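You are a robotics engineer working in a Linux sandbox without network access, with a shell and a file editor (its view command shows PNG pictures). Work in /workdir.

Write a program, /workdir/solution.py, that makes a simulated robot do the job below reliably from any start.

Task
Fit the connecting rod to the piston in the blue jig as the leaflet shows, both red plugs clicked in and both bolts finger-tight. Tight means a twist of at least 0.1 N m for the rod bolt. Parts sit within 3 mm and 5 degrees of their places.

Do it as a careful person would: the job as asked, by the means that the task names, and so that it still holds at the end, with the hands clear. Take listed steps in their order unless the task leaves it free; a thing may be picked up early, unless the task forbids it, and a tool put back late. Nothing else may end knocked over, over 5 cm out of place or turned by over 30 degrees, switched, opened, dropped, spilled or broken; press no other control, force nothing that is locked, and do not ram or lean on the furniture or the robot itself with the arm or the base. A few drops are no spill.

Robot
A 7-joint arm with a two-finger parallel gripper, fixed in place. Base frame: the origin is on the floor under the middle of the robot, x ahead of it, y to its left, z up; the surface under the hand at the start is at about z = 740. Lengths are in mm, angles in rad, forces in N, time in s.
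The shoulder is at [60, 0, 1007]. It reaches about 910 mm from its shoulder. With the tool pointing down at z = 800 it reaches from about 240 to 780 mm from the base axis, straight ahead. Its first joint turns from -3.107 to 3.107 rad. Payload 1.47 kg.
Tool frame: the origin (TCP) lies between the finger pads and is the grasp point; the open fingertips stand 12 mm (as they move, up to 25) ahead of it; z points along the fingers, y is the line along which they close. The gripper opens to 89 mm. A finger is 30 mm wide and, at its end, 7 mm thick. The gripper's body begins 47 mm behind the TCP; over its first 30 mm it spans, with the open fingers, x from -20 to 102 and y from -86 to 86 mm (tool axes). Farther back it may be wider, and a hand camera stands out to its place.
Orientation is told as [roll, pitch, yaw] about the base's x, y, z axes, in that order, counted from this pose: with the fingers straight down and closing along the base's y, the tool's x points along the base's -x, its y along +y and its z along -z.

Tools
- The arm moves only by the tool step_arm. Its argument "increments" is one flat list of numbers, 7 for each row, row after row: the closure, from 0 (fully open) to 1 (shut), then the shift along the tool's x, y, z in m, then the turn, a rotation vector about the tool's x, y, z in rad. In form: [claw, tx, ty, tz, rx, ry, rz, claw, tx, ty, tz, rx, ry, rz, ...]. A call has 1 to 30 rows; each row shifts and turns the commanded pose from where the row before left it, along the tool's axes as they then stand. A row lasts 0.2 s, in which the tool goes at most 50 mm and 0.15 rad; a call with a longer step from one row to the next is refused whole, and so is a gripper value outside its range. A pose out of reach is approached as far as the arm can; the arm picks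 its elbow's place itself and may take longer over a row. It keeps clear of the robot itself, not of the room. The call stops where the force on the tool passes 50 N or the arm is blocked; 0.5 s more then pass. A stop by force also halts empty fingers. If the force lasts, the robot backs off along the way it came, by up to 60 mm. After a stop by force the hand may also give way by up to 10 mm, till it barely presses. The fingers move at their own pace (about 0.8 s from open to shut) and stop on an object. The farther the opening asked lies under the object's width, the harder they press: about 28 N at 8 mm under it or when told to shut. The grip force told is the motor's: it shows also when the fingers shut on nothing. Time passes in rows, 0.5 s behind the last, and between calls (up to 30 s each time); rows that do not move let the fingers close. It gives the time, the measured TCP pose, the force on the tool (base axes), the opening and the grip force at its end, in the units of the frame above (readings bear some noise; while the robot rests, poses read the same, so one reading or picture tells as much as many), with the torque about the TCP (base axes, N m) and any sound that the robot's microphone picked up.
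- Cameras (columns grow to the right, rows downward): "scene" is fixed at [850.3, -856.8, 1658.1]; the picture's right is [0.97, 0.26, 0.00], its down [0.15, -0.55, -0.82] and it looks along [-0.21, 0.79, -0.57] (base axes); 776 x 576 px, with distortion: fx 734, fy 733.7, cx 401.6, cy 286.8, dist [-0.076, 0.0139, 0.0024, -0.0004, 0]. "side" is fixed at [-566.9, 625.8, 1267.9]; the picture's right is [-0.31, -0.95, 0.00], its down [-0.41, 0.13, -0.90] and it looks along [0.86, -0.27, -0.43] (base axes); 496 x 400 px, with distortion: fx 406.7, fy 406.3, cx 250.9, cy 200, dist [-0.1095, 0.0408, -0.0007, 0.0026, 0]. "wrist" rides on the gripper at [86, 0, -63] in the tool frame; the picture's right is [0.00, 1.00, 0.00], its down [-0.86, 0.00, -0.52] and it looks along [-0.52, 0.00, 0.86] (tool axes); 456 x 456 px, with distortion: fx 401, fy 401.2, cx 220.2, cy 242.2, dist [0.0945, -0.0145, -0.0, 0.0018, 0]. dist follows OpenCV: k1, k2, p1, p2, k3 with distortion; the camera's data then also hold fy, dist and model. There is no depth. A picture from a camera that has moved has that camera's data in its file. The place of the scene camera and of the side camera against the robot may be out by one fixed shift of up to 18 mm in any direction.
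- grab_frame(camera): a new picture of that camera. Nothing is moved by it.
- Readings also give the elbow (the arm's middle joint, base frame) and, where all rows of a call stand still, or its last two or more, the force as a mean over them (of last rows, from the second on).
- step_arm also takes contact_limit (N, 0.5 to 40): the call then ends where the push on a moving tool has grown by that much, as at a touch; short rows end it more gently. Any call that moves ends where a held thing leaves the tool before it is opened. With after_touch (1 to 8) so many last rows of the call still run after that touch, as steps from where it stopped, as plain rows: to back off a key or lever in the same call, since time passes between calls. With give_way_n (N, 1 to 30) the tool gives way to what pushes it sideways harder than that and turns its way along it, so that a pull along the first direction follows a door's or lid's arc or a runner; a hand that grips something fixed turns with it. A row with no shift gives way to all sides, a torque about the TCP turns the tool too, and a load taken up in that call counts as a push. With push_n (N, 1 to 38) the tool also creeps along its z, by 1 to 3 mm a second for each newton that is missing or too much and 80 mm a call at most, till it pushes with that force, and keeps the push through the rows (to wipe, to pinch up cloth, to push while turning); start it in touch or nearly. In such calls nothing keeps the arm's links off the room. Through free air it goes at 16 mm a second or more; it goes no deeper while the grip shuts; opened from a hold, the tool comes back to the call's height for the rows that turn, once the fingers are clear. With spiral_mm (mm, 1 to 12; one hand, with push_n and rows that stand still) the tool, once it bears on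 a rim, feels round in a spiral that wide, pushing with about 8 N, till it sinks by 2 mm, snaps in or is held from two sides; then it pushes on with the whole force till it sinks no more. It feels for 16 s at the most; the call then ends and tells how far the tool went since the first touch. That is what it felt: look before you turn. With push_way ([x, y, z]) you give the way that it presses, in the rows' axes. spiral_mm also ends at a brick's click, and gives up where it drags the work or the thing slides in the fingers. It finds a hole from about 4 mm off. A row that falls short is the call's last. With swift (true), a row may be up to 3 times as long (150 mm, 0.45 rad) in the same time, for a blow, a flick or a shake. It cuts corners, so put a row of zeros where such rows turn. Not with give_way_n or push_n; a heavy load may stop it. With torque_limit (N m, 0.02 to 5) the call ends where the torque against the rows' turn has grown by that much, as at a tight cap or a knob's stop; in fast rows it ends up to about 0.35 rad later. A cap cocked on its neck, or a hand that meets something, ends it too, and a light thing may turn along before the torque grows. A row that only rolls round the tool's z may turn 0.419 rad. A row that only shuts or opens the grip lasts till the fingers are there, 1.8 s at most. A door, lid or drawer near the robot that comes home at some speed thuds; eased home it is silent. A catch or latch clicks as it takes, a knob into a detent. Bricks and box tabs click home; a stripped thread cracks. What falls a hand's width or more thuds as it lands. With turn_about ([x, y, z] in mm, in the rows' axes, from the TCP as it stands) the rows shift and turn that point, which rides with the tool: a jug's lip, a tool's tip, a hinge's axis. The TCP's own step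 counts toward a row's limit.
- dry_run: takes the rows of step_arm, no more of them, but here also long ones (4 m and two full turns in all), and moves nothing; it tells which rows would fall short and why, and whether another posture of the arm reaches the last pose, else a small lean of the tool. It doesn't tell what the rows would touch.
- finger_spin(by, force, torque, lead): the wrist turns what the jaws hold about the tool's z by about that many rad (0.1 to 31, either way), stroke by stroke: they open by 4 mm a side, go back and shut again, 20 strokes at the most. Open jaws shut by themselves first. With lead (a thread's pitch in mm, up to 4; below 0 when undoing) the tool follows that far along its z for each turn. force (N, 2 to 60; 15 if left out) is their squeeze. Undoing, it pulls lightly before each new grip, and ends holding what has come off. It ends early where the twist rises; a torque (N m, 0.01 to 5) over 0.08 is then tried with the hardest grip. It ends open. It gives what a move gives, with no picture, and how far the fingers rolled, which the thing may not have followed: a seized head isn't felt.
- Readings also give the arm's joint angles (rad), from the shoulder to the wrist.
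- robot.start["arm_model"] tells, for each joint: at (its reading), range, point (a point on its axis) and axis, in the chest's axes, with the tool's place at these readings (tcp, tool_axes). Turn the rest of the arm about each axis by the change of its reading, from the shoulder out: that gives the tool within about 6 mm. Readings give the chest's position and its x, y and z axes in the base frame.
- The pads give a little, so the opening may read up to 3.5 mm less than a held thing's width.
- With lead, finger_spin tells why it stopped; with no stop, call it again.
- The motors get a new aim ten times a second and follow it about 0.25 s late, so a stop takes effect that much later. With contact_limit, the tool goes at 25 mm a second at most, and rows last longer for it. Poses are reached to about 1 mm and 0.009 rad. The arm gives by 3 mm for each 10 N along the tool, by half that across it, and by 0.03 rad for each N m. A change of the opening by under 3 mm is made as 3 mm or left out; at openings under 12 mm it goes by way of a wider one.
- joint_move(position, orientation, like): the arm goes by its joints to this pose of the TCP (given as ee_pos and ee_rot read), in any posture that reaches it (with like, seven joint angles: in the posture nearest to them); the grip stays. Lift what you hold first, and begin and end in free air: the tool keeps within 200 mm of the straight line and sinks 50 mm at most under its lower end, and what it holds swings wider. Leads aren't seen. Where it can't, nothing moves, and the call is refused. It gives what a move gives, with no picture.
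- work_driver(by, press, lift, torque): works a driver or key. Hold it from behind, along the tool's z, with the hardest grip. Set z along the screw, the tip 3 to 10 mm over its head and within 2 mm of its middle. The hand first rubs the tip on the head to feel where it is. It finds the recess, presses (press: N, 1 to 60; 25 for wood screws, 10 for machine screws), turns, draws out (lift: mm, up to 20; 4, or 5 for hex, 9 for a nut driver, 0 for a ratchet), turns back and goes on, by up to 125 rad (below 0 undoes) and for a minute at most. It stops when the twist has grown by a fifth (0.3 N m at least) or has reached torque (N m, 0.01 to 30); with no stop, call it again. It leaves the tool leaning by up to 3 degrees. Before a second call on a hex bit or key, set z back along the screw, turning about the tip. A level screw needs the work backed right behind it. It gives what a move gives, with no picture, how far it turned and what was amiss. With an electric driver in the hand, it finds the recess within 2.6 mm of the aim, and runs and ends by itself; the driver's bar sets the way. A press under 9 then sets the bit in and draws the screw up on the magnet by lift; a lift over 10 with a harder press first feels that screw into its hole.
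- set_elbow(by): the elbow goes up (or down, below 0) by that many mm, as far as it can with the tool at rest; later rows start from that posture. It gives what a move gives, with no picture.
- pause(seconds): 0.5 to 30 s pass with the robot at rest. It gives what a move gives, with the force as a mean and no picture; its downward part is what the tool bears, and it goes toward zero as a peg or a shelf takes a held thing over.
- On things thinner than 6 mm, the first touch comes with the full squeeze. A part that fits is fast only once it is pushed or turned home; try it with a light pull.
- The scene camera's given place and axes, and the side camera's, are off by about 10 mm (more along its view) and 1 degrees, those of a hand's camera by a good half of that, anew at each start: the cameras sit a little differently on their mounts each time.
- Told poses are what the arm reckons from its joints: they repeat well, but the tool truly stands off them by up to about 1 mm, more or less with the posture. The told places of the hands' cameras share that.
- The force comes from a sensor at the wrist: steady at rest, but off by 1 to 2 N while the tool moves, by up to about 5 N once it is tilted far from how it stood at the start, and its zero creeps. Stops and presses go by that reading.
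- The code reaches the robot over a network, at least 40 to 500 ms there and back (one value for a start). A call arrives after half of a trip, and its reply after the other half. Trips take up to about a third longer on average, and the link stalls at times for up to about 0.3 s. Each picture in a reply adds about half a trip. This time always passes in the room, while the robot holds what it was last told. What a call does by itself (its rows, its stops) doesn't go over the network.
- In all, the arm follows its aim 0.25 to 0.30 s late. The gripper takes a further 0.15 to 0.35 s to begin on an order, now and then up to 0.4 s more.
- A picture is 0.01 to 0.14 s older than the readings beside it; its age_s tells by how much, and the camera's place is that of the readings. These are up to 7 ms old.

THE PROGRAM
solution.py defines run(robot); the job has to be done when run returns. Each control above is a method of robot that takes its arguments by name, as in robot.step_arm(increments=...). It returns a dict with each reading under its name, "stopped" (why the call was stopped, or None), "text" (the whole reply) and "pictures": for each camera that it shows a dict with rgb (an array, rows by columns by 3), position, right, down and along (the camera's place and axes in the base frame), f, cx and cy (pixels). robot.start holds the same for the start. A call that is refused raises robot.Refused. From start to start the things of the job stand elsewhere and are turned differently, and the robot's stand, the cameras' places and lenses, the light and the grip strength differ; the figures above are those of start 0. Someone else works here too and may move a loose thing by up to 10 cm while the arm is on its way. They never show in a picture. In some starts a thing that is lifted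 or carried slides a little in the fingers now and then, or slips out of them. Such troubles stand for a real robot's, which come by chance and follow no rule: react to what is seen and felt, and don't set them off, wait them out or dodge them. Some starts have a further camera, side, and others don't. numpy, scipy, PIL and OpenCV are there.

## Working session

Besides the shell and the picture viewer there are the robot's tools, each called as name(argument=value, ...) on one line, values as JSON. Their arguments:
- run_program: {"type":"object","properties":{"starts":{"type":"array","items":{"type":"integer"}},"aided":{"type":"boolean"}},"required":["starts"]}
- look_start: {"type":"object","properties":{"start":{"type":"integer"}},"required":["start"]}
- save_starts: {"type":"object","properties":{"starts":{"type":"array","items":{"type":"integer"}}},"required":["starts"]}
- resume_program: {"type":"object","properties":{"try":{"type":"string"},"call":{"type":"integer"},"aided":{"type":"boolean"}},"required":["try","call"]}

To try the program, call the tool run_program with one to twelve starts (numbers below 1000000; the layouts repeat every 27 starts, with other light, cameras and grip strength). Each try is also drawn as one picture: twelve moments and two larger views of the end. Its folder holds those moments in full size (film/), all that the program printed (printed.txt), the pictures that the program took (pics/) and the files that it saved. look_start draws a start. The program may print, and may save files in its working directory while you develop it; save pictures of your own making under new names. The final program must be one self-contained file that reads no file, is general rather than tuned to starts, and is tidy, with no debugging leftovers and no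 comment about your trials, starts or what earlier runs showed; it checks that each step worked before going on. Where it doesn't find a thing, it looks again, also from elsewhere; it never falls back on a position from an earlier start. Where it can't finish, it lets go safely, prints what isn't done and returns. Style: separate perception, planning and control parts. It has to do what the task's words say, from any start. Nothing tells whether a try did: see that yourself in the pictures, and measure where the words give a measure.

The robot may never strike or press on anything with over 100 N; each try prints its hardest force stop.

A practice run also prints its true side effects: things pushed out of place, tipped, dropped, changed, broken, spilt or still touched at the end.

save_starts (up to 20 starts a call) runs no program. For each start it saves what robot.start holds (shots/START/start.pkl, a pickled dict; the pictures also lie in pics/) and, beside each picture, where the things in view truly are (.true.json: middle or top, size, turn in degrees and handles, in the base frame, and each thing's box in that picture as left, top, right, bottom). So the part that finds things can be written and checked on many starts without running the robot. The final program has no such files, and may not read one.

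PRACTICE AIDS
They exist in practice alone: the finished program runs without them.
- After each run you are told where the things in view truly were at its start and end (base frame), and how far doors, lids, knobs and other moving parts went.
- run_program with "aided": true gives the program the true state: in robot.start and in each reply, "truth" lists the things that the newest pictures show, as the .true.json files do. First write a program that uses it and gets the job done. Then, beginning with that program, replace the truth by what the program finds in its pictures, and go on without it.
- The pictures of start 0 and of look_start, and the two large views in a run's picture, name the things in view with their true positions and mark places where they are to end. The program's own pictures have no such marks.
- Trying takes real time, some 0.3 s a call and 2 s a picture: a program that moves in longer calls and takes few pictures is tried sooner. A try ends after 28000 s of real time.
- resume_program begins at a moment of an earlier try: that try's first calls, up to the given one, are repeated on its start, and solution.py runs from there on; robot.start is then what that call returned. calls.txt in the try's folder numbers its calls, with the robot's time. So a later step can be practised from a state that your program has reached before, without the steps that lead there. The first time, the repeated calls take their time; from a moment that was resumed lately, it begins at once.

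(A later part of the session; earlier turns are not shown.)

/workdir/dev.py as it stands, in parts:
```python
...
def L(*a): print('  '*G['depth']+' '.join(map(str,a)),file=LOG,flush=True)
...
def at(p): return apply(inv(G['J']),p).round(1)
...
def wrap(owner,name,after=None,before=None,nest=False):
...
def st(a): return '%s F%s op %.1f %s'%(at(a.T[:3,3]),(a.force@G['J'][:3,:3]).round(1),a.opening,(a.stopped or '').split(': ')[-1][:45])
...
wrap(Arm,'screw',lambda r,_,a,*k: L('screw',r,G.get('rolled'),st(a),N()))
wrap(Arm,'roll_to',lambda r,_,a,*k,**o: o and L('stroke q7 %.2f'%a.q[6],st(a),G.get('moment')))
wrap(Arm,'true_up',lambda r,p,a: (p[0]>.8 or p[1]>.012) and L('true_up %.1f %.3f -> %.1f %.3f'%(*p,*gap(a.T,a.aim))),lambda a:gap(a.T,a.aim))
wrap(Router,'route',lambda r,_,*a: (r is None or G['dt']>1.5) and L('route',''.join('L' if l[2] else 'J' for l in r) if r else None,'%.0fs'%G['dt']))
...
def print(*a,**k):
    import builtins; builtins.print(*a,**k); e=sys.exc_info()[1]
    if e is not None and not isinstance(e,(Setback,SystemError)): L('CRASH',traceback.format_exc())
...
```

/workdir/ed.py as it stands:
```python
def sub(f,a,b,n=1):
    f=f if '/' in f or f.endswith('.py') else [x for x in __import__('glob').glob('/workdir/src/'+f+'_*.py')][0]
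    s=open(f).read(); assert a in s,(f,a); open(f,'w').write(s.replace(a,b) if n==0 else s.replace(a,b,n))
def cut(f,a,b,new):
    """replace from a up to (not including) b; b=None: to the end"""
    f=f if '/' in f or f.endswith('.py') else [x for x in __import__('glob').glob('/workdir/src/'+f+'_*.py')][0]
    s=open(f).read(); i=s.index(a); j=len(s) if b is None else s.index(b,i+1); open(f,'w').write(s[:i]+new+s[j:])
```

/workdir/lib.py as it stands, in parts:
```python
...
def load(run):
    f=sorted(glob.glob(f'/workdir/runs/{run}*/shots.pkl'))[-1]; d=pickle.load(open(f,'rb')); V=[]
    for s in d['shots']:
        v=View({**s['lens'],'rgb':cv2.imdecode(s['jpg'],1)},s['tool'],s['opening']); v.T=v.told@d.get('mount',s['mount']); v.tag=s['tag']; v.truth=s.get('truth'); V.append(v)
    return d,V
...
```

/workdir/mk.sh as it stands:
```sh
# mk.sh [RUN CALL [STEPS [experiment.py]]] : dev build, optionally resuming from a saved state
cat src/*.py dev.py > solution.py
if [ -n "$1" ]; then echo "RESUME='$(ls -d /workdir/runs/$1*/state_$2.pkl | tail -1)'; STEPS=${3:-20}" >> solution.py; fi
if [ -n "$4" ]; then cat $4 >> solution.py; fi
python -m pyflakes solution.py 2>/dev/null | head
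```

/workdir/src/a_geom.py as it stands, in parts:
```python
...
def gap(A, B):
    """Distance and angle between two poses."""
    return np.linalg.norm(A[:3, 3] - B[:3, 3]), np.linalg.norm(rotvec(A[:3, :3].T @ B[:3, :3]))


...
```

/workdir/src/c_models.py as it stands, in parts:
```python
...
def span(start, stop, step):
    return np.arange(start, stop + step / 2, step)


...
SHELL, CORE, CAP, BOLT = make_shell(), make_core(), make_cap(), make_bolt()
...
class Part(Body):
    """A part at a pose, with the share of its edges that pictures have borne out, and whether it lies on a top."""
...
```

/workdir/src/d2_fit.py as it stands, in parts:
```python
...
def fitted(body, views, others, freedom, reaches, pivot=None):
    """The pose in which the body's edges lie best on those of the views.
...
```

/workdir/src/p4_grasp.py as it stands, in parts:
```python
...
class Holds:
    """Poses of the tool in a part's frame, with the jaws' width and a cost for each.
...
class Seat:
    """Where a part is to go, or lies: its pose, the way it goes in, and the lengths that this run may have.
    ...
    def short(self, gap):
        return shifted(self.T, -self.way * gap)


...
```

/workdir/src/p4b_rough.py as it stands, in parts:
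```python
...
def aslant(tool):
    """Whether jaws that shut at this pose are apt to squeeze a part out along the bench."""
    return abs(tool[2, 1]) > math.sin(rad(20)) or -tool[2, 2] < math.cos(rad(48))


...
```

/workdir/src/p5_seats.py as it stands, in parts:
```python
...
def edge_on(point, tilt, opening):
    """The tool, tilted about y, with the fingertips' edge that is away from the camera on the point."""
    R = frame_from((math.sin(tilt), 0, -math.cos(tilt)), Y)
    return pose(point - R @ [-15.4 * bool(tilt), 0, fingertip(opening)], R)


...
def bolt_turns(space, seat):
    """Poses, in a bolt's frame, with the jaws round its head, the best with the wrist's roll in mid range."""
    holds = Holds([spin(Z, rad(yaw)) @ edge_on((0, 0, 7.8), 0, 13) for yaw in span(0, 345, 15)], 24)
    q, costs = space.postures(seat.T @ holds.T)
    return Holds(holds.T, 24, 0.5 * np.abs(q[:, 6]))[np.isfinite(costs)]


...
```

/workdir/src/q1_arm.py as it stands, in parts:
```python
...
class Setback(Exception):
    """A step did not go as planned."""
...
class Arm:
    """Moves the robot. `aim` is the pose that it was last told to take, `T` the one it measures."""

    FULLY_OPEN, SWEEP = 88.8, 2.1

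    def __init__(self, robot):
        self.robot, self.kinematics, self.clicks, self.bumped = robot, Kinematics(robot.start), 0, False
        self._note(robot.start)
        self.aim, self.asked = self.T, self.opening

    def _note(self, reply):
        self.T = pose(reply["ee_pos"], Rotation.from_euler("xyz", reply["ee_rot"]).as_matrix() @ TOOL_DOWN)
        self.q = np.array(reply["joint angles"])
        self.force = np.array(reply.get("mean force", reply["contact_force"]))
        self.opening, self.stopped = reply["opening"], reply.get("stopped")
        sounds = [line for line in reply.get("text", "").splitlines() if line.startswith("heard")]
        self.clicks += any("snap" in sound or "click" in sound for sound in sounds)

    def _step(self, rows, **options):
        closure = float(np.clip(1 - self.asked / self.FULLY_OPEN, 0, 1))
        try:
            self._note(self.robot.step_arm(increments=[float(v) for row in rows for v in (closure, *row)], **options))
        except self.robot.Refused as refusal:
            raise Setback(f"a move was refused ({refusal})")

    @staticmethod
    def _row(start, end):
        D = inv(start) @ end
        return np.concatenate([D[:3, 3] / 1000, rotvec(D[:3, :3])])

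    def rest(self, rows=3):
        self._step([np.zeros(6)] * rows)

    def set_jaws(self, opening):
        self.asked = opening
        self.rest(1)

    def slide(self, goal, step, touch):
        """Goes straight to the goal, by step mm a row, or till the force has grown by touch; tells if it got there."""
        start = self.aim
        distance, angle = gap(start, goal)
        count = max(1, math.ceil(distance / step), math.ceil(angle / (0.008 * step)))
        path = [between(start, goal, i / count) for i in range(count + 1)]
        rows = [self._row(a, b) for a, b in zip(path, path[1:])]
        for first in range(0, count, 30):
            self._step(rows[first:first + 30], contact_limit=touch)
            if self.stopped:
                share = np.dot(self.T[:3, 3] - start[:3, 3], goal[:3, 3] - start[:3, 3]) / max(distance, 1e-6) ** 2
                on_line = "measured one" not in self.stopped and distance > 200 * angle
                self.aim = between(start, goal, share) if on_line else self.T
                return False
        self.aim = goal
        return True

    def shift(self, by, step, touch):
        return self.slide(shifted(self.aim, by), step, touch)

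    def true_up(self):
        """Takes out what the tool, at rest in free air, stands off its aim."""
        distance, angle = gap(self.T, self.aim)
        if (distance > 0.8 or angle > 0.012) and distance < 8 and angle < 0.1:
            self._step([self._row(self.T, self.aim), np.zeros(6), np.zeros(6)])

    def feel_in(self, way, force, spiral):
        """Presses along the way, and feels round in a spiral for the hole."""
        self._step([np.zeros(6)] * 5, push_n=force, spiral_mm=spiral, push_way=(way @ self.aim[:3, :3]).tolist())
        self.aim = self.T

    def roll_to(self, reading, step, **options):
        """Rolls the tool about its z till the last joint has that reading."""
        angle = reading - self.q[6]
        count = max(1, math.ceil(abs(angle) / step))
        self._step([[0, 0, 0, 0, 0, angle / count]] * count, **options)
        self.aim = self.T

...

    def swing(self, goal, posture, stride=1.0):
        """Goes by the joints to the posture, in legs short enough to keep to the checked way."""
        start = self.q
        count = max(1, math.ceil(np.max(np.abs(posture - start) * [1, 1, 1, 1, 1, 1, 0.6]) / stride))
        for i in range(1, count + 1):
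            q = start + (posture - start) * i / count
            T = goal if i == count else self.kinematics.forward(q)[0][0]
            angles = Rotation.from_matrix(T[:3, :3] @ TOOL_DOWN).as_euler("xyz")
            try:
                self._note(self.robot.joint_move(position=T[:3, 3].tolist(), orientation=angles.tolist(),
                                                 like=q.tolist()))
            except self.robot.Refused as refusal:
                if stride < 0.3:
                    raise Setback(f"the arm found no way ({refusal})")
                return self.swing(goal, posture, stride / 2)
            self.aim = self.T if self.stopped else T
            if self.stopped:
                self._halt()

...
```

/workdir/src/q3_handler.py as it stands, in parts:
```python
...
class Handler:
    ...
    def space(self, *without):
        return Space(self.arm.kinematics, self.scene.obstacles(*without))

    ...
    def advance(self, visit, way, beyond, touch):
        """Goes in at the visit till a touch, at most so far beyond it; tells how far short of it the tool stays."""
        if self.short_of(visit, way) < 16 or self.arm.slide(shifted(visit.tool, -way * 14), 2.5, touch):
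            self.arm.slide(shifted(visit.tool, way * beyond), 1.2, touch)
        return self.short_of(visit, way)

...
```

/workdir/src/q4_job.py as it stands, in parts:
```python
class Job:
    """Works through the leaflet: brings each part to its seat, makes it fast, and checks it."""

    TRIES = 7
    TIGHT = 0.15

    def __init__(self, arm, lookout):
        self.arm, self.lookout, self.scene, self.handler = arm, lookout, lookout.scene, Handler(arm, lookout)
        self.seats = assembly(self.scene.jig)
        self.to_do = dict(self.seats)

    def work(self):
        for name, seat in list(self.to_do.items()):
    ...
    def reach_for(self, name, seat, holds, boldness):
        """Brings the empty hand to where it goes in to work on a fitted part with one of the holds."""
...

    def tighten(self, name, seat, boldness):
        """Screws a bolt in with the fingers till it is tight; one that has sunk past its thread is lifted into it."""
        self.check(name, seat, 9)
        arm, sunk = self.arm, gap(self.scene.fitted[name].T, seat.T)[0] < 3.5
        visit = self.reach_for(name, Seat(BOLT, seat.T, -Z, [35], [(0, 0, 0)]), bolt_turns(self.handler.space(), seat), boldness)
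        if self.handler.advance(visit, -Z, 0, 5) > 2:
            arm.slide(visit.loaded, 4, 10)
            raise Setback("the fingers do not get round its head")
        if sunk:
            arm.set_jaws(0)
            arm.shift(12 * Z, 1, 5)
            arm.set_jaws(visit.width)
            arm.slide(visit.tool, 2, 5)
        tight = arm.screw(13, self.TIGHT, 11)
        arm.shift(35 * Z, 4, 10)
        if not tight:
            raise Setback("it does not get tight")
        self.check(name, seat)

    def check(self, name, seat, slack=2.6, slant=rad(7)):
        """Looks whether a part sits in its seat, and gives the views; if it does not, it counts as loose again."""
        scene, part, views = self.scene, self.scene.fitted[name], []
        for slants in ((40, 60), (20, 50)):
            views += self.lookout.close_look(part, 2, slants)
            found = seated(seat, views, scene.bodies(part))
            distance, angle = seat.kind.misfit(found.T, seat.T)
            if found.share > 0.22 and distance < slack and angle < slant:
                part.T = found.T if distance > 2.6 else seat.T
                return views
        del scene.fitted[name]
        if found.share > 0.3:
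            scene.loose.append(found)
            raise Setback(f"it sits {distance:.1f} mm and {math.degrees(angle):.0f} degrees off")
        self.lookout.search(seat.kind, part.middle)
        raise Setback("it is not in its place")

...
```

```bash
cd /workdir; export OMP_NUM_THREADS=1 OPENBLAS_NUM_THREADS=1; python - <<'E'
import pickle
d=pickle.load(open('/workdir/runs/051_start22/shots.pkl','rb'))
for t in d['shots'][-1]['truth']: print({k:v for k,v in t.items() if k!='box'})
E
cat runs/051_start22/printed.txt | tail
```

```text
{'name': 'connecting rod', 'centre': [407.0, 280.0, 859.0], 'size': [24.0, 91.0, 154.0], 'yaw': -46.0, 'tilt': 0, 'foot_top_z': [782.0, 936.0]}
{'name': 'rod bearing cap', 'centre': [407.0, 280.0, 953.0], 'size': [24.0, 91.0, 34.0], 'yaw': -46.0, 'tilt': 0, 'foot_top_z': [936.0, 970.0]}
{'name': 'bare piston', 'centre': [408.0, 280.0, 790.0], 'size': [86.0, 86.0, 76.0], 'yaw': -45.0, 'tilt': 0, 'foot_top_z': [752.0, 828.0]}
{'name': 'gudgeon pin', 'centre': [407.0, 280.0, 801.0], 'size': [64.0, 27.0, 27.0], 'yaw': -45.0, 'tilt': 39, 'foot_top_z': [782.0, 820.0]}
{'name': 'bearing shell', 'centre': [407.0, 278.0, 923.0], 'size': [24.0, 53.0, 26.0], 'yaw': 135.0, 'tilt': 5, 'foot_top_z': [908.0, 938.0]}
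{'name': 'bearing shell', 'centre': [409.0, 280.0, 949.0], 'size': [24.0, 53.0, 26.0], 'yaw': -45.0, 'tilt': 175, 'foot_top_z': [934.0, 964.0]}
{'name': 'yellow transit core', 'centre': [408.0, 280.0, 935.0], 'size': [32.0, 56.0, 56.0], 'yaw': 135.0, 'tilt': 5, 'foot_top_z': [905.0, 965.0]}
{'name': 'dowel sleeve', 'centre': [381.0, 254.0, 937.0], 'size': [12.0, 11.0, 16.0], 'yaw': 147.0, 'tilt': 0, 'foot_top_z': [929.0, 945.0]}
{'name': 'dowel sleeve', 'centre': [434.0, 305.0, 937.0], 'size': [12.0, 11.0, 16.0], 'yaw': -178.0, 'tilt': 0, 'foot_top_z': [929.0, 945.0]}
{'name': 'red pin plug', 'centre': [381.0, 306.0, 801.0], 'size': [32.0, 32.0, 46.0], 'yaw': -135.0, 'tilt': 90, 'foot_top_z': [785.0, 817.0]}
{'name': 'red pin plug', 'centre': [434.0, 254.0, 801.0], 'size': [32.0, 32.0, 46.0], 'yaw': 45.0, 'tilt': 90, 'foot_top_z': [781.0, 821.0]}
{'name': 'rod bolt', 'centre': [381.0, 255.0, 947.0], 'size': [17.0, 17.0, 49.0], 'yaw': 67.0, 'tilt': 0, 'foot_top_z': [923.0, 972.0]}
{'name': 'rod bolt', 'centre': [433.0, 305.0, 947.0], 'size': [17.0, 17.0, 49.0], 'yaw': -86.0, 'tilt': 0, 'foot_top_z': [923.0, 972.0]}
{'name': 'orange rod stand', 'centre': [476.0, 146.0, 816.0], 'size': [90.0, 140.0, 153.0], 'yaw': -47.0, 'tilt': 0, 'foot_top_z': [740.0, 893.0]}
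{'name': 'wide parts board', 'centre': [255.0, 418.0, 759.0], 'size': [170.0, 240.0, 38.0], 'yaw': -45.0, 'tilt': 0, 'foot_top_z': [740.0, 778.0]}
{'name': 'narrow parts board', 'centre': [608.0, 85.0, 753.0], 'size': [90.0, 240.0, 26.0], 'yaw': -38.0, 'tilt': 0, 'foot_top_z': [740.0, 766.0]}
All parts are fitted.
```

```bash
cd /workdir; grep -H "^FINAL.*upper shell" runs/*/log.txt | sed 's/runs.//; s/.log.txt:FINAL//; s/pin [^;]*;//' | cut -c1-150
```

```text
034_start5  lower shell [ 1 -2  0]/4; core [ 1 -1 -2]/5; upper shell [ 1  0 -1]/176;
034_start8  lower shell [ 1 -1  0]/8; core [ 0  1 -1]/1; upper shell [ 1  3 -1]/172;
035_start8  lower shell [1 2 0]/4; core [ 1  1 -1]/16; upper shell [1 0 0]/176;
036_start8 lower shell [ 1  2 25]/174; core [ 0  1 -1]/4; upper shell [ 1  2 -1]/174;
040_start8 lower shell [ 1  1 26]/180; core [ 0  1 -1]/7; upper shell [1 1 0]/180;
045_start13  lower shell [1 2 0]/7; core [ 2  0 -1]/3; upper shell [ 1 -2 -1]/173;
045_start15  lower shell [-1  2 -1]/7; core [-1  0 -2]/42; upper shell [-2 -2 -2]/173;
045_start16  lower shell [1 2 0]/8; core [ 1  0 -1]/91; upper shell [ 0 -2 -1]/172;
045_start18  lower shell [0 2 0]/10; core [ 0  0 -1]/24; upper shell [-1 -2 -2]/170;
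047_start18  lower shell [0 0 0]/1; core [ 0  0 -1]/33; upper shell [ 0  0 -1]/179;
048_start12  lower shell [ 0  2 26]/175; core [ 0  1 -2]/17; upper shell [ 0  2 -1]/175;
048_start14  lower shell [ 1 -1  0]/4; core [ 0  0 -2]/16; upper shell [-1  0 -1]/176;
048_start19  lower shell [0 0 0]/0; core [ 0  0 -2]/124; upper shell [ 1  1 -1]/180;
048_start21  lower shell [-1  0 26]/179; core [ 0  0 -1]/11; upper shell [-1  0 -1]/179;
048_start23  lower shell [-1  1  0]/3; core [-1  1 -1]/76; upper shell [-1 -1  0]/177;
049_start14  lower shell [ 0 -2  0]/2; core [-1 -1 -2]/14; upper shell [-1  0 -1]/178;
050_start14  lower shell [-1  0 26]/178; core [ 0  0 -2]/14; upper shell [-1  0 -1]/178;
051_start17  lower shell [-1  0  0]/1; core [-1  0 -1]/56; upper shell [-1  1 -1]/179;
051_start20  lower shell [0 0 0]/0; core [ 0  0 -2]/45; upper shell [ 1  0 -1]/180;
051_start22  lower shell [ 2 -2  0]/5; core [ 1  0 -1]/5; upper shell [2 1 0]/175;
052_start14 lower shell [-1  0 26]/178; core [-1 -1 -2]/13; upper shell [-1  0 -1]/178;
```

```bash
cd /workdir; cat src/p5_seats.py; grep -n "def half_bearing" -A12 src/c_models.py;  grep -n "def make_bolt" -A10 src/c_models.py; sed -n 5,13p src/c_models.py; grep -H "TILT" runs/051_start17/log.txt runs/051_start20/log.txt
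```

```text
def assembly(jig):
    """The seats of all parts in the leaflet's order, each with its name."""
    def at(x, y, z, turned=np.eye(4)):
        return jig @ pose((x, y, z)) @ turned

    def letting_go(gaps, cost_per_mm):
        return [(gap, spread, gap * cost_per_mm + extra) for gap in gaps for spread, extra in ((8, 0), (4, 0.4))]

    right, level_tool = jig[:3, 0], rad(92)
    holes = (("rear", BOLT_SPAN), ("front", -BOLT_SPAN))
    return {
        "rod": Seat(ROD, at(0, 0, SPLIT_HEIGHT), -Z, (155, 60), letting_go([0], 0)),
        "pin": Seat(PIN, at(0, 0, PIN_HEIGHT, Z_TO_X), right, [80], letting_go([27, 32, 37, 42], 0.04)),
        "right plug": Seat(PLUG, at(PISTON_FLAT, 0, PIN_HEIGHT, HALF_TURN @ Z_TO_X), -right, (31, 19),
                           letting_go([0], 0), level_tool),
        "left plug": Seat(PLUG, at(-PISTON_FLAT, 0, PIN_HEIGHT, Z_TO_X), right, [32], letting_go([0], 0), level_tool),
        **{f"{side} sleeve": Seat(SLEEVE, at(0, y, SPLIT_HEIGHT + 0.8), -Z, [24], letting_go([0, 1.5, 3], 0.2), level_tool)
           for side, y in holes},
        "lower shell": Seat(SHELL, at(0, 0, SPLIT_HEIGHT, UPSIDE_DOWN), -Z, [42], letting_go([3, 5, 7, 9, 11], 0.2) + letting_go([14], 0.4)),
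        "core": Seat(CORE, at(0, 0, SPLIT_HEIGHT, Z_TO_X), -Z, [42], letting_go([0], 0)),
        "upper shell": Seat(SHELL, at(0, 0, SPLIT_HEIGHT), -Z, [40], letting_go([6.5, 8.5, 10.5, 12.5], 0.12) + letting_go([14, 15.5, 17.5], 0.25)),
        "cap": Seat(CAP, at(0, 0, SPLIT_HEIGHT), -Z, [40], letting_go([0, 1.5, 3], 0.25)),
        **{f"{side} bolt": Seat(BOLT, at(0, y, SPLIT_HEIGHT + CAP_BOSS), -Z, [48], letting_go([8, 13, 18, 23], 0.03),
                                level_tool) for side, y in holes},
    }


def edge_on(point, tilt, opening):
    """The tool, tilted about y, with the fingertips' edge that is away from the camera on the point."""
    R = frame_from((math.sin(tilt), 0, -math.cos(tilt)), Y)
    return pose(point - R @ [-15.4 * bool(tilt), 0, fingertip(opening)], R)


def pin_pushes():
    """Poses, in the pin's frame, in which the fingertips push on its left end and fit into the piston's bore."""
    return Holds([inv(Z_TO_X) @ spin(X, rad(lean)) @ edge_on((-32, 0, -3), rad(35), 6) for lean in span(-75, 75, 15)], 6)


def shell_presses(side):
    """Poses, in the lower shell's frame, in which the fingertips straddle a sleeve and bear on the shell's end there.

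    The better ones lean a little, as the ends of a level shell lie just under the split face.
    """
    turns = [frame_from((0, side * lean, -1), across) for lean in (0.14, 0) for across in (X, -X)]
    return Holds([UPSIDE_DOWN @ pose(side * 27 * Y - R[:, 2] * fingertip(16.5), R) for R in turns], 16.5, (0, 0, 2, 2))


def bolt_turns(space, seat):
    """Poses, in a bolt's frame, with the jaws round its head, the best with the wrist's roll in mid range."""
    holds = Holds([spin(Z, rad(yaw)) @ edge_on((0, 0, 7.8), 0, 13) for yaw in span(0, 345, 15)], 24)
    q, costs = space.postures(seat.T @ holds.T)
    return Holds(holds.T, 24, 0.5 * np.abs(q[:, 6]))[np.isfinite(costs)]


def core_clamps():
    """Poses, in the core's frame, with the jaws round both its flanges."""
    return Holds([inv(Z_TO_X) @ spin(Z, rad(yaw)) @ edge_on((0, 0, 10), 0, 32) for yaw in (90, -90)], 44)


39:def half_bearing(boss, inner=26.7, outer=33.9):
40-    """The arch that is both the cap and, upside down, the rod's big end."""
41-    rise = math.asin(boss / outer)
42-    return prism([(inner, 0), (45.5, 0), (45.5, boss), *arc(outer, rise, np.pi - rise, 10),
43-                  (-45.5, boss), (-45.5, 0), *arc(inner, np.pi, 0, 16)[:-1]], -12, 12)
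44-
45-
46-def piston():
47-    flat = math.acos(PISTON_FLAT / 42.6)
48-    side = arc(42.6, flat - np.pi / 2, np.pi / 2 - flat, 12)
49-    waist = prism(side + [(-y, -z) for y, z in side], 42, 80).at(spin(Y, -np.pi / 2))
50-    solids = [lathe([(0, 11.5), (42.6, 11.5), (42.6, 42), (0, 42)], 32), tube(39.3, 42.6, 80, 88.2, 32)]
51-    holes = [hole_mark((0, 0, PISTON_FLAT), 13.8, pose((0, 0, PIN_HEIGHT)) @ spin(Y, turned))
210:def make_bolt():
211-    shank = [(0, -37), (2.8, -37), (3.6, -36.2), (3.6, 0), (8.3, 0), (8.3, 1.5), (0, 1.5)]
212-    mesh = Mesh([lathe(shank, 20), lathe([(0, 1.5), (7.5, 1.5), (7.5, 12), (0, 12)], 6)], spacing=1.5)
213-    grips = [Grip(13.6, Y, -Z, (0, 0, 7.5), on_axis(3, 11), 6, span(0, 90, 15), span(-18, 18, 1.5), span(1.5, 7.5, 2),
214-                  margin=1.3),
215-             Grip(7.3, Y, -X, (0, 0, -17), on_axis(-36, -2), 20, span(-45, 45, 15), span(-6, 6, 3), span(3, 12, 1.5),
216-                  margin=1.3)]
217-    return Kind("bolt", mesh, "grey", [spin(Y, rad(82.6)), UPSIDE_DOWN], grips, True, rolls=(0, 20, 40), drops=(0, 5))
218-
219-
220-ROD, PIN, PLUG, SLEEVE = make_rod(), make_pin(), make_plug(), make_sleeve()
BENCH_HEIGHT = 740.5
SPLIT_HEIGHT = 196.1      # of the rod's split face, when the rod hangs in the jig
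STAND_HEIGHT = 168.0      # of the same face in the orange stand
PIN_HEIGHT = 60.8
PISTON_FLAT = 39.5
BOLT_SPAN = 36.5
CAP_BOSS = 23.9
BOARD_TOP = 8.0
WALL = 164.0
runs/051_start17/log.txt:  TILT 1 rest set_jaws [c592 p123]
runs/051_start17/log.txt:  TILT 0 slide g [c717 p152]
runs/051_start17/log.txt:  TILT 1 slide g [c781 p165]
runs/051_start17/log.txt:  TILT 0 rest set_jaws [c798 p168]
runs/051_start17/log.txt:  TILT 1 roll_to g [c799 p168]
runs/051_start17/log.txt:  TILT 0 rest set_jaws [c800 p168]
runs/051_start17/log.txt:  TILT 1 rest set_jaws [c810 p168]
runs/051_start20/log.txt:  TILT 180 slide g [c386 p81]
runs/051_start20/log.txt:  TILT 2 rest set_jaws [c495 p103]
runs/051_start20/log.txt:  TILT 0 feel_in g [c531 p110]
```

```bash
cd /workdir; export OMP_NUM_THREADS=1 OPENBLAS_NUM_THREADS=1
cat > x7.py <<'E'
def experiment(job):
    s=job.scene; p=min((p for p in s.loose if p.kind is BOLT),key=lambda p:np.linalg.norm(at(p.middle)[:2]-[2,-160])); s.loose.remove(p)
    s.fitted['rear bolt']=Part(BOLT,job.seats['rear bolt'].short(5))
E
cat > /tmp/e.py <<'E'
from ed import *
sub('q1','''        self.opening, self.stopped = reply["opening"], reply.get("stopped")''','''        self.twist = -np.dot(reply["moment"], self.T[:3, 2])
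        self.opening, self.stopped = reply["opening"], reply.get("stopped")''')
cut('q1','    def roll_to','    def swing','''    def roll_to(self, reading, step, sink=0.0, **options):
        """Rolls the tool about its z till the last joint has that reading, while it sinks along it."""
        angle = reading - self.q[6]
        count = max(1, math.ceil(abs(angle) / step))
        self._step([[0, 0, sink / 1000 / count, 0, 0, angle / count]] * count, **options)
        self.aim = self.T

    def screw(self, width, pitch, depth, torque):
        """Runs a head down by long rolls of the wrist, following it so deep; tells whether it took the torque."""
        opening, reading, tight = self.asked, self.q[6], False
        for _ in range(12):
            sink = min(pitch * self.SWEEP / np.pi, depth)
            self.roll_to(-self.SWEEP, 0.41)
            self.set_jaws(width - 2)
            slack, depth = self.twist, depth - sink
            self.roll_to(self.SWEEP, 0.145, sink, torque_limit=torque)
            if self.stopped:
                self.rest(3)
                tight = self.twist - slack > 0.8 * torque
            self.set_jaws(opening)
            if tight:
                break
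        self.roll_to(reading, 0.41)
        return tight

''')
cut('q4','    def tighten','    def check','''    def tighten(self, name, seat, boldness):
        """Screws a bolt in with the fingers till it is tight; one that has sunk past its thread is lifted into it."""
        self.check(name, seat, 9)
        arm, proud = self.arm, gap(self.scene.fitted[name].T, seat.T)[0]
        depth = max(proud - 1, 0) if proud > 3.5 else 0
        head = Seat(BOLT, seat.short(depth), -Z, [35], [(0, 0, 0)])
        visit = self.reach_for(name, head, bolt_turns(self.handler.space(), head), boldness)
        if self.handler.advance(visit, -Z, 0, 5) > 2:
            arm.slide(visit.loaded, 4, 10)
            raise Setback("the fingers do not get round its head")
        if not depth:
            arm.set_jaws(0)
            arm.shift(12 * Z, 1, 5)
            arm.set_jaws(visit.width)
            arm.slide(visit.tool, 2, 5)
        tight = arm.screw(13, self.PITCH, depth, self.TIGHT)
        arm.shift(35 * Z, 4, 10)
        if not tight:
            raise Setback("it does not get tight")
        self.check(name, seat)

''')
sub('q4','TIGHT = 0.15','TIGHT, PITCH = 0.17, 1.25')
sub('p5','edge_on((0, 0, 7.8), 0, 13) for yaw in span(0, 345, 15)], 24)','edge_on((0, 0, 8.3), 0, 13) for yaw in span(0, 345, 15)], 21)')
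sub('p5','return Holds(holds.T, 24,','return Holds(holds.T, 21,')
sub('dev.py',"""o and L('stroke q7 %.2f'%a.q[6],st(a),G.get('moment')))""","""o and L('stroke q7 %.2f'%a.q[6],st(a),'%.2f'%a.twist))
wrap(Arm,'set_jaws',None,lambda a,o: sys._getframe(2).f_code.co_name=='screw' and a.stopped is None and abs(a.twist)>.05 and L('twist %.2f'%a.twist))""")
E
python /tmp/e.py; sh mk.sh 051_start22 501 20 x7.py; sed -n 546,550p runs/051_start22/calls.txt
```

```text
546 1281.4 s joint_move
547 1282.7 s step_arm
548 1283.2 s grab_frame
549 1285.5 s step_arm
550 1288.1 s joint_move
```

resume_program(try="051_start22", call=548, aided=true)

```text
start 22: the program ran to its end; ended at 2765 s after 480 calls; force stops 0; side effects: none; picture: runs/053_start22/film.png
truly, at the start (base frame, mm): connecting rod middle [468.0, 140.0, 831.0], turned -47.0 degrees; rod bearing cap middle [664.0, -96.0, 757.0], turned -116.0 degrees; bare piston middle [407.0, 280.0, 790.0], turned -45.0 degrees; gudgeon pin middle [426.0, 443.0, 753.0], turned 94.0 degrees; bearing shell middle [443.0, 22.0, 753.0], turned 43.0 degrees; bearing shell middle [720.0, 6.0, 753.0], turned -74.0 degrees; yellow transit core middle [660.0, 183.0, 776.0], turned 0.0 degrees; dowel sleeve middle [354.0, 523.0, 748.0], turned -104.0 degrees; dowel sleeve middle [126.0, 364.0, 748.0], turned 86.0 degrees; red pin plug middle [243.0, 402.0, 767.0], turned 128.0 degrees; red pin plug middle [550.0, 16.0, 767.0], turned 135.0 degrees; rod bolt middle [245.0, 471.0, 755.0], turned 72.0 degrees; rod bolt middle [303.0, 175.0, 747.0], turned -4.0 degrees; orange rod stand middle [476.0, 146.0, 816.0], turned -47.0 degrees; wide parts board middle [255.0, 418.0, 759.0], turned -45.0 degrees
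truly, at the end (base frame, mm): connecting rod middle [407.0, 280.0, 859.0], turned -46.0 degrees; rod bearing cap middle [407.0, 280.0, 953.0], turned -46.0 degrees; bare piston middle [408.0, 280.0, 790.0], turned -45.0 degrees; gudgeon pin middle [408.0, 280.0, 801.0], turned -45.0 degrees; bearing shell middle [407.0, 278.0, 923.0], turned 134.0 degrees; bearing shell middle [409.0, 281.0, 948.0], turned -46.0 degrees; yellow transit core middle [407.0, 280.0, 935.0], turned 134.0 degrees; dowel sleeve middle [381.0, 255.0, 937.0], turned 147.0 degrees; dowel sleeve middle [434.0, 306.0, 937.0], turned -178.0 degrees; red pin plug middle [382.0, 306.0, 801.0], turned -134.0 degrees; red pin plug middle [434.0, 254.0, 801.0], turned 45.0 degrees; rod bolt middle [247.0, 471.0, 755.0], turned 10.0 degrees; rod bolt middle [433.0, 306.0, 947.0], turned -102.0 degrees; orange rod stand middle [476.0, 146.0, 816.0], turned -47.0 degrees; wide parts board middle [255.0, 418.0, 759.0], turned -45.0 degrees
rear bolt: it does not get tight
rear bolt: it does not get tight
rear bolt: it does not get tight
rear bolt: it does not get tight
rear bolt: it does not get tight
rear bolt: it does not get tight
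rear bolt: it does not get tight
left ['rear bolt', 'front bolt']
```

```bash
cd /workdir; head -48 runs/053_start22/log.txt | cut -c1-170; grep TILT runs/053_start22/log.txt
```

```text
== rear bolt 0.0 [c502 p-1] clock 1285 real 1149 cpu 1
  TILT 1 travel tour [c503 p-1]
  check 0.57 [ 0.6 -0.2  5.2] r[-0.1  0.7  0. ] true [ 1. -1. -1.] tilt 0 [c509 p1]
  jig seen [0.3 0.3 0.8]
  advanced short 0.4 [ -0.6  36.6 258.7] F[-1.1  0.5  0.1] op 22.0  [c515 p2]
  stroke q7 2.12 [  0.3  35.7 258.3] F[ 1.1 -2.1  0.9] op 14.8  0.02
  stroke q7 2.10 [  0.3  36.5 257.6] F[-0.8  0.4  0.1] op 14.8  0.01
  stroke q7 2.10 [  0.5  36.6 259.7] F[-0.1 -0.3  4.2] op 10.8  0.02
  stroke q7 2.10 [ -0.2  36.6 259.8] F[-1.3  1.8  3.1] op 10.8  0.02
  stroke q7 2.09 [  0.5  36.4 258.8] F[-1.3  1.7  1.6] op 11.2  0.00
  TILT 2 roll_to g [c538 p2]
  stroke q7 2.10 [  0.3  36.8 259.2] F[-1.1  0.   3. ] op 10.4  0.01
  stroke q7 2.10 [  0.2  36.9 258.9] F[-1.2  0.8  3.5] op 10.8  0.02
  stroke q7 2.10 [ -0.2  36.1 258.9] F[-1.1  0.4  0.9] op 10.8  0.01
  stroke q7 2.10 [  0.3  36.2 258.7] F[-1.1  0.6  0.4] op 10.8  0.01
  stroke q7 2.10 [  0.3  36.1 259.1] F[-0.9  0.5  0.4] op 10.8  0.01
  stroke q7 2.10 [  0.1  36.5 258.8] F[-0.8  0.5  0.3] op 10.8  0.01
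  TILT 3 roll_to g [c562 p2]
  stroke q7 2.10 [  0.3  36.4 258.8] F[-1.1  0.5  0.2] op 10.8  0.01
  screw False None [ -0.   36.5 258.5] F[-1.1  0.7  0.4] op 21.6  [c564 p2]
  !!! it does not get tight [c565 p2]
== rear bolt 0.5 [c565 p2] clock 1482 real 1536 cpu 3
  check 0.58 [-0.3  0.6  1.9] r[ 0.1 -0.1  0. ] true [ 1. -1. -1.] tilt 0 [c572 p4]
  jig seen [0.3 0.4 0.1]
  advanced short -0.8 [  0.3  36.7 252.5] F[-1.1  0.6  0.4] op 21.6  [c577 p5]
  touch 5 [  0.2  36.4 252.9] F[-1.2 -0.6  0.5] op 14.4 the force on the tool changed by as much as w to go 12.4 [c579 p5]
  stroke q7 2.10 [  0.3  36.5 253. ] F[-1.1  0.5  0.5] op 12.8  -0.01
  stroke q7 2.11 [  0.4  35.9 253. ] F[ 1.8 -1.6  0.2] op 12.8  0.01
  stroke q7 -1.49 [  0.1  36.9 253.7] F[-1.1  1.1  0.2] op 13.2 the torque grew by the amount asked; the comm 0.01
  TILT 4 rest screw [c593 p5]
  stroke q7 -1.44 [  0.3  36.8 253.2] F[-0.6  1.   0.4] op 13.6 the torque grew by the amount asked; the comm 0.05
  twist 0.06
  stroke q7 -1.43 [  0.4  36.9 253.1] F[-0.6  0.6  0.9] op 13.6 the torque grew by the amount asked; the comm 0.06
  twist 0.06
  stroke q7 0.66 [ -0.2  36.5 253.1] F[-0.6 -0.2  0.5] op 13.6 the torque grew by the amount asked; the comm 0.05
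  twist 0.07
  TILT 5 roll_to g [c612 p5]
  stroke q7 -1.36 [ -0.1  37.3 253.1] F[-1.   1.   0.4] op 14.0 the torque grew by the amount asked; the comm 0.02
  stroke q7 2.10 [ -0.   37.2 252.9] F[-0.2  3.6  0.2] op 14.8  0.08
  twist 0.08
  stroke q7 -1.38 [  0.3  37.1 253. ] F[-0.9  0.4  0.7] op 13.6 the torque grew by the amount asked; the comm 0.03
  twist 0.07
  TILT 6 roll_to g [c626 p5]
  stroke q7 -1.38 [ -0.6  37.3 252.8] F[-0.4  0.6  0.2] op 13.6 the torque grew by the amount asked; the comm 0.04
  stroke q7 2.09 [ -1.3  37.5 252.4] F[-0.6  0.7  0.1] op 14.8  0.07
  twist 0.07
  stroke q7 -0.31 [ -0.3  37.2 253.2] F[-0.4  0.1  0.4] op 13.6 the torque grew by the amount asked; the comm 0.07
  twist 0.08
  TILT 1 travel tour [c503 p-1]
  TILT 2 roll_to g [c538 p2]
  TILT 3 roll_to g [c562 p2]
  TILT 4 rest screw [c593 p5]
  TILT 5 roll_to g [c612 p5]
  TILT 6 roll_to g [c626 p5]
  TILT 7 roll_to g [c668 p8]
  TILT 8 rest set_jaws [c748 p11]
```

```bash
cd /workdir; for c in 503 538 562 593 612 626 668 748; do sed -n "$((c+47))p" runs/053_start22/calls.txt; done; grep -n "^==\|screw" runs/053_start22/log.txt | cut -c1-100; head -3 runs/053_start22/calls.txt; tail -1 runs/053_start22/calls.txt; grep FINAL runs/053_start22/log.txt
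```

```text
550 1285.2 s grab_frame
585 1389.8 s step_arm
609 1469.1 s step_arm
640 1545.9 s step_arm
659 1584.4 s step_arm
673 1619.3 s step_arm
715 1727.3 s step_arm
795 1979.0 s step_arm
1:== rear bolt 0.0 [c502 p-1] clock 1285 real 1149 cpu 1
20:  screw False None [ -0.   36.5 258.5] F[-1.1  0.7  0.4] op 21.6  [c564 p2]
22:== rear bolt 0.5 [c565 p2] clock 1482 real 1536 cpu 3
30:  TILT 4 rest screw [c593 p5]
49:  screw False None [ -0.2  37.3 253.2] F[-1.   0.7 -0. ] op 20.8  [c638 p5]
51:== rear bolt 1.0 [c639 p5] clock 1657 real 1918 cpu 4
77:  screw False None [  0.9  36.8 253.9] F[-1.1  1.1  0.4] op 20.4  [c709 p8]
79:== rear bolt 1.5 [c710 p8] clock 1877 real 2375 cpu 5
107:  screw False None [  0.8  37.6 252.8] F[-1.8  1.   0.6] op 20.8  [c778 p11]
109:== rear bolt 2.0 [c779 p11] clock 2093 real 2836 cpu 6
137:  screw False None [ -0.   37.5 252.6] F[-2.   0.7  0.5] op 20.8  [c845 p14]
139:== rear bolt 2.5 [c846 p14] clock 2310 real 3293 cpu 7
166:  screw False None [  0.6  37.7 253.4] F[-1.8  1.   0.7] op 20.8  [c912 p17]
168:== rear bolt 3.0 [c913 p17] clock 2532 real 3730 cpu 8
197:  screw False None [  0.3  36.4 253.6] F[-2.   0.9  0.8] op 20.8  [c978 p20]
1 2.9 s joint_move
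2 4.4 s step_arm
3 4.8 s grab_frame
1028 2764.5 s joint_move
FINAL pin [2 0 0]/48; lower shell [ 2 -2  0]/8; core [ 1 -1 -1]/3; upper shell [ 1  2 -1]/172;
```

```bash
cd /workdir; cat > x8.py <<'E'
def experiment(job):
    s=job.scene; p=min((p for p in s.loose if p.kind is BOLT),key=lambda p:np.linalg.norm(at(p.middle)[:2]-[2,-160])); s.loose.remove(p)
    seat=job.seats['rear bolt']; s.fitted['rear bolt']=Part(BOLT,seat.short(5)); arm=job.arm
    def wait(tag,n):
        for i in range(n):
            t=time.time(); arm._note(arm.robot.pause(seconds=30)); arm.rest(1); L(tag,'clock %.0f real %.0f'%(G['clock'],time.time()-t),[(t['name'][:6],t['tilt']) for t in G['truth'] if t['name'] in('bearing shell','yellow transit core')])
    wait('away',10)
    head=Seat(BOLT,seat.short(2),-Z,[35],[(0,0,0)])
    visit=job.reach_for('rear bolt',head,bolt_turns(job.handler.space(),head),0); job.handler.advance(visit,-Z,0,5)
    wait('near',8)
    arm.set_jaws(11); wait('grip',8); arm.set_jaws(22); arm.shift(35*Z,4,10); wait('after',6)
    job.to_do={}
E
sh mk.sh 051_start22 501 20 x8.py
```

```text
(no output)
```

resume_program(try="051_start22", call=548, aided=true)

```text
start 22: the program ran to its end; ended at 2332 s after 75 calls; force stops 0; side effects: none; picture: runs/054_start22/film.png
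truly, at the start (base frame, mm): connecting rod middle [468.0, 140.0, 831.0], turned -47.0 degrees; rod bearing cap middle [664.0, -96.0, 757.0], turned -116.0 degrees; bare piston middle [407.0, 280.0, 790.0], turned -45.0 degrees; gudgeon pin middle [426.0, 443.0, 753.0], turned 94.0 degrees; bearing shell middle [443.0, 22.0, 753.0], turned 43.0 degrees; bearing shell middle [720.0, 6.0, 753.0], turned -74.0 degrees; yellow transit core middle [660.0, 183.0, 776.0], turned 0.0 degrees; dowel sleeve middle [354.0, 523.0, 748.0], turned -104.0 degrees; dowel sleeve middle [126.0, 364.0, 748.0], turned 86.0 degrees; red pin plug middle [243.0, 402.0, 767.0], turned 128.0 degrees; red pin plug middle [550.0, 16.0, 767.0], turned 135.0 degrees; rod bolt middle [245.0, 471.0, 755.0], turned 72.0 degrees; rod bolt middle [303.0, 175.0, 747.0], turned -4.0 degrees; orange rod stand middle [476.0, 146.0, 816.0], turned -47.0 degrees; wide parts board middle [255.0, 418.0, 759.0], turned -45.0 degrees
truly, at the end (base frame, mm): connecting rod middle [407.0, 280.0, 859.0], turned -45.0 degrees; rod bearing cap middle [407.0, 279.0, 953.0], turned -46.0 degrees; bare piston middle [408.0, 280.0, 790.0], turned -45.0 degrees; gudgeon pin middle [407.0, 279.0, 801.0], turned -45.0 degrees; bearing shell middle [407.0, 278.0, 949.0], turned -45.0 degrees; yellow transit core middle [407.0, 280.0, 935.0], turned 134.0 degrees; dowel sleeve middle [381.0, 254.0, 937.0], turned 147.0 degrees; red pin plug middle [381.0, 306.0, 801.0], turned -130.0 degrees; red pin plug middle [434.0, 254.0, 801.0], turned 45.0 degrees; rod bolt middle [247.0, 471.0, 755.0], turned 10.0 degrees; rod bolt middle [433.0, 305.0, 952.0], turned -77.0 degrees; orange rod stand middle [476.0, 146.0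, 816.0], turned -47.0 degrees; wide parts board middle [255.0, 418.0, 759.0], turned -45.0 degrees
left []
```

```bash
cd /workdir; cut -c1-120 runs/054_start22/log.txt
```

```text
TILT 1 rest wait [c503 p-1]
away clock 1318 real 18 [('bearin', 179), ('yellow', 8)]
away clock 1350 real 19 [('bearin', 179), ('yellow', 8)]
away clock 1382 real 17 [('bearin', 179), ('yellow', 8)]
away clock 1414 real 19 [('bearin', 179), ('yellow', 8)]
away clock 1446 real 18 [('bearin', 179), ('yellow', 8)]
away clock 1478 real 19 [('bearin', 179), ('yellow', 8)]
away clock 1510 real 18 [('bearin', 179), ('yellow', 8)]
away clock 1542 real 18 [('bearin', 179), ('yellow', 8)]
away clock 1574 real 18 [('bearin', 179), ('yellow', 8)]
away clock 1607 real 18 [('bearin', 179), ('yellow', 8)]
jig seen [0.5 0.5 0.7]
advanced short -1.0 [  1.   36.9 254.9] F[-0.8  0.7  0.4] op 22.0  [c517 p0]
near clock 1650 real 18 [('yellow', 8)]
near clock 1682 real 18 [('yellow', 8)]
near clock 1714 real 19 [('yellow', 8)]
near clock 1746 real 20 [('yellow', 8)]
near clock 1778 real 21 [('yellow', 8)]
near clock 1810 real 20 [('yellow', 8)]
near clock 1842 real 20 [('yellow', 8)]
near clock 1874 real 21 [('yellow', 8)]
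grip clock 1909 real 86 [('yellow', 8)]
grip clock 1941 real 90 [('yellow', 10)]
grip clock 1973 real 82 [('yellow', 11)]
grip clock 2005 real 86 [('yellow', 13)]
grip clock 2037 real 82 [('yellow', 14)]
grip clock 2069 real 79 [('yellow', 14)]
grip clock 2101 real 77 [('yellow', 15)]
grip clock 2133 real 76 [('yellow', 15)]
after clock 2170 real 19 [('yellow', 15)]
after clock 2202 real 19 [('yellow', 15)]
after clock 2234 real 19 [('yellow', 15)]
after clock 2266 real 19 [('yellow', 15)]
after clock 2298 real 17 [('yellow', 15)]
after clock 2330 real 18 [('yellow', 15)]
FINAL lower shell [ 2  0 26]/179; core [ 1 -1 -1]/15; upper shell [2 0 0]/179;
end [c543 p0] clock 2332 real 1129 cpu 2
```

```bash
cd /workdir; sed -n '555,560p;579,586p;660,664p' runs/051_start22/calls.txt | tr '\n' ';'; echo; sed -n '480,487p;532,540p' runs/051_start22/calls.txt | tr '\n' ';'
cp old/src_052/q4_job.py /tmp/q4_old.py; cat > /tmp/e.py <<'E'
from ed import *
o=open('/tmp/q4_old.py').read()
cut('q4','    def tighten','    def check',o[o.index('    def tighten'):o.index('    def check')])
sub('q4','TIGHT, PITCH = 0.17, 1.25','TIGHT = 0.15')
sub('p5','edge_on((0, 0, 8.3), 0, 13) for yaw in span(0, 345, 15)], 21)','edge_on((0, 0, 7.8), 0, 13) for yaw in span(0, 345, 15)], 22)')
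sub('p5','return Holds(holds.T, 21,','return Holds(holds.T, 22,')
sub('q1','''        self.twist = -np.dot(reply["moment"], self.T[:3, 2])\n''','')
cut('q1','    def _step','    @staticmethod','''    def _step(self, rows, openings=None, **options):
        closures = np.clip(1 - np.array(openings or [self.asked] * len(rows)) / self.FULLY_OPEN, 0, 1)
        try:
            self._note(self.robot.step_arm(increments=np.column_stack([closures, rows]).ravel().tolist(), **options))
        except self.robot.Refused as refusal:
            raise Setback(f"a move was refused ({refusal})")

''')
cut('q1','    def roll_to','    def swing','''    @staticmethod
    def _rolls(angle):
        count = max(1, math.ceil(abs(angle) / 0.418))
        return [[0, 0, 0, 0, 0, angle / count]] * count

    def roll_to(self, reading):
        """Rolls the tool about its z till the last joint has that reading."""
        self._step(self._rolls(reading - self.q[6]))
        self.aim = self.T

    def stroke(self, width, torque):
        """Rolls back, takes a head of that width, turns it on and lets go; tells whether the twist rose to the torque."""
        back, onward, still = self._rolls(-self.SWEEP - self.q[6]), self._rolls(2 * self.SWEEP), [np.zeros(6)]
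        self._step(back)
        self._step(still + onward + still, [width - 2] * (len(onward) + 1) + [self.asked], torque_limit=torque)
        bears = bool(self.stopped)
        if bears:
            self.set_jaws(self.asked)
        return bears

    def screw(self, width, torque, strokes):
        """Runs a head of that width down by long, brisk rolls of the wrist; tells whether it took the torque."""
        opening, reading, tight = self.asked, self.q[6], False
        for _ in range(strokes):
            if self.stroke(width, 0.6 * torque):
                self.roll_to(0)
                self._note(self.robot.finger_spin(by=2, force=15, lead=0.05, torque=torque))
                tight = "torque asked for" in (self.stopped or "")
                self.set_jaws(opening)
                if tight:
                    break
        self.roll_to(reading)
        return tight

''')
sub('q1','88.8, 2.1','88.8, 2.09')
cut('dev.py',"wrap(Arm,'roll_to'","wrap(Arm,'true_up'","""wrap(Arm,'stroke',lambda r,p,a,*k: L('stroke',r,'q7 %.2f'%a.q[6],st(a),'%.1f s real %.0f'%(G['clock']-p[0],time.time()-p[1])),lambda *a:(G['clock'],time.time()))\n""")
E
python /tmp/e.py; sh mk.sh 051_start22 501 20 x7.py
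```

```text
555 1298.3 s step_arm;556 1300.2 s step_arm;557 1305.4 s step_arm;558 1307.8 s step_arm;559 1311.0 s step_arm;560 1313.3 s step_arm;579 1375.0 s step_arm;580 1376.6 s step_arm;581 1378.2 s step_arm;582 1379.8 s step_arm;583 1381.6 s step_arm;584 1397.5 s finger_spin;585 1398.7 s step_arm;586 1400.1 s step_arm;660 1577.3 s step_arm;661 1578.9 s step_arm;662 1580.9 s step_arm;663 1593.3 s finger_spin;664 1595.1 s step_arm;
480 1132.6 s step_arm;481 1134.0 s step_arm;482 1134.4 s grab_frame;483 1137.9 s step_arm;484 1141.8 s step_arm;485 1143.8 s step_arm;486 1147.2 s step_arm;487 1150.1 s joint_move;532 1249.7 s step_arm;533 1250.1 s grab_frame;534 1252.8 s step_arm;535 1259.8 s step_arm;536 1261.2 s step_arm;537 1261.6 s grab_frame;538 1263.5 s step_arm;539 1266.9 s step_arm;540 1269.8 s step_arm;
```

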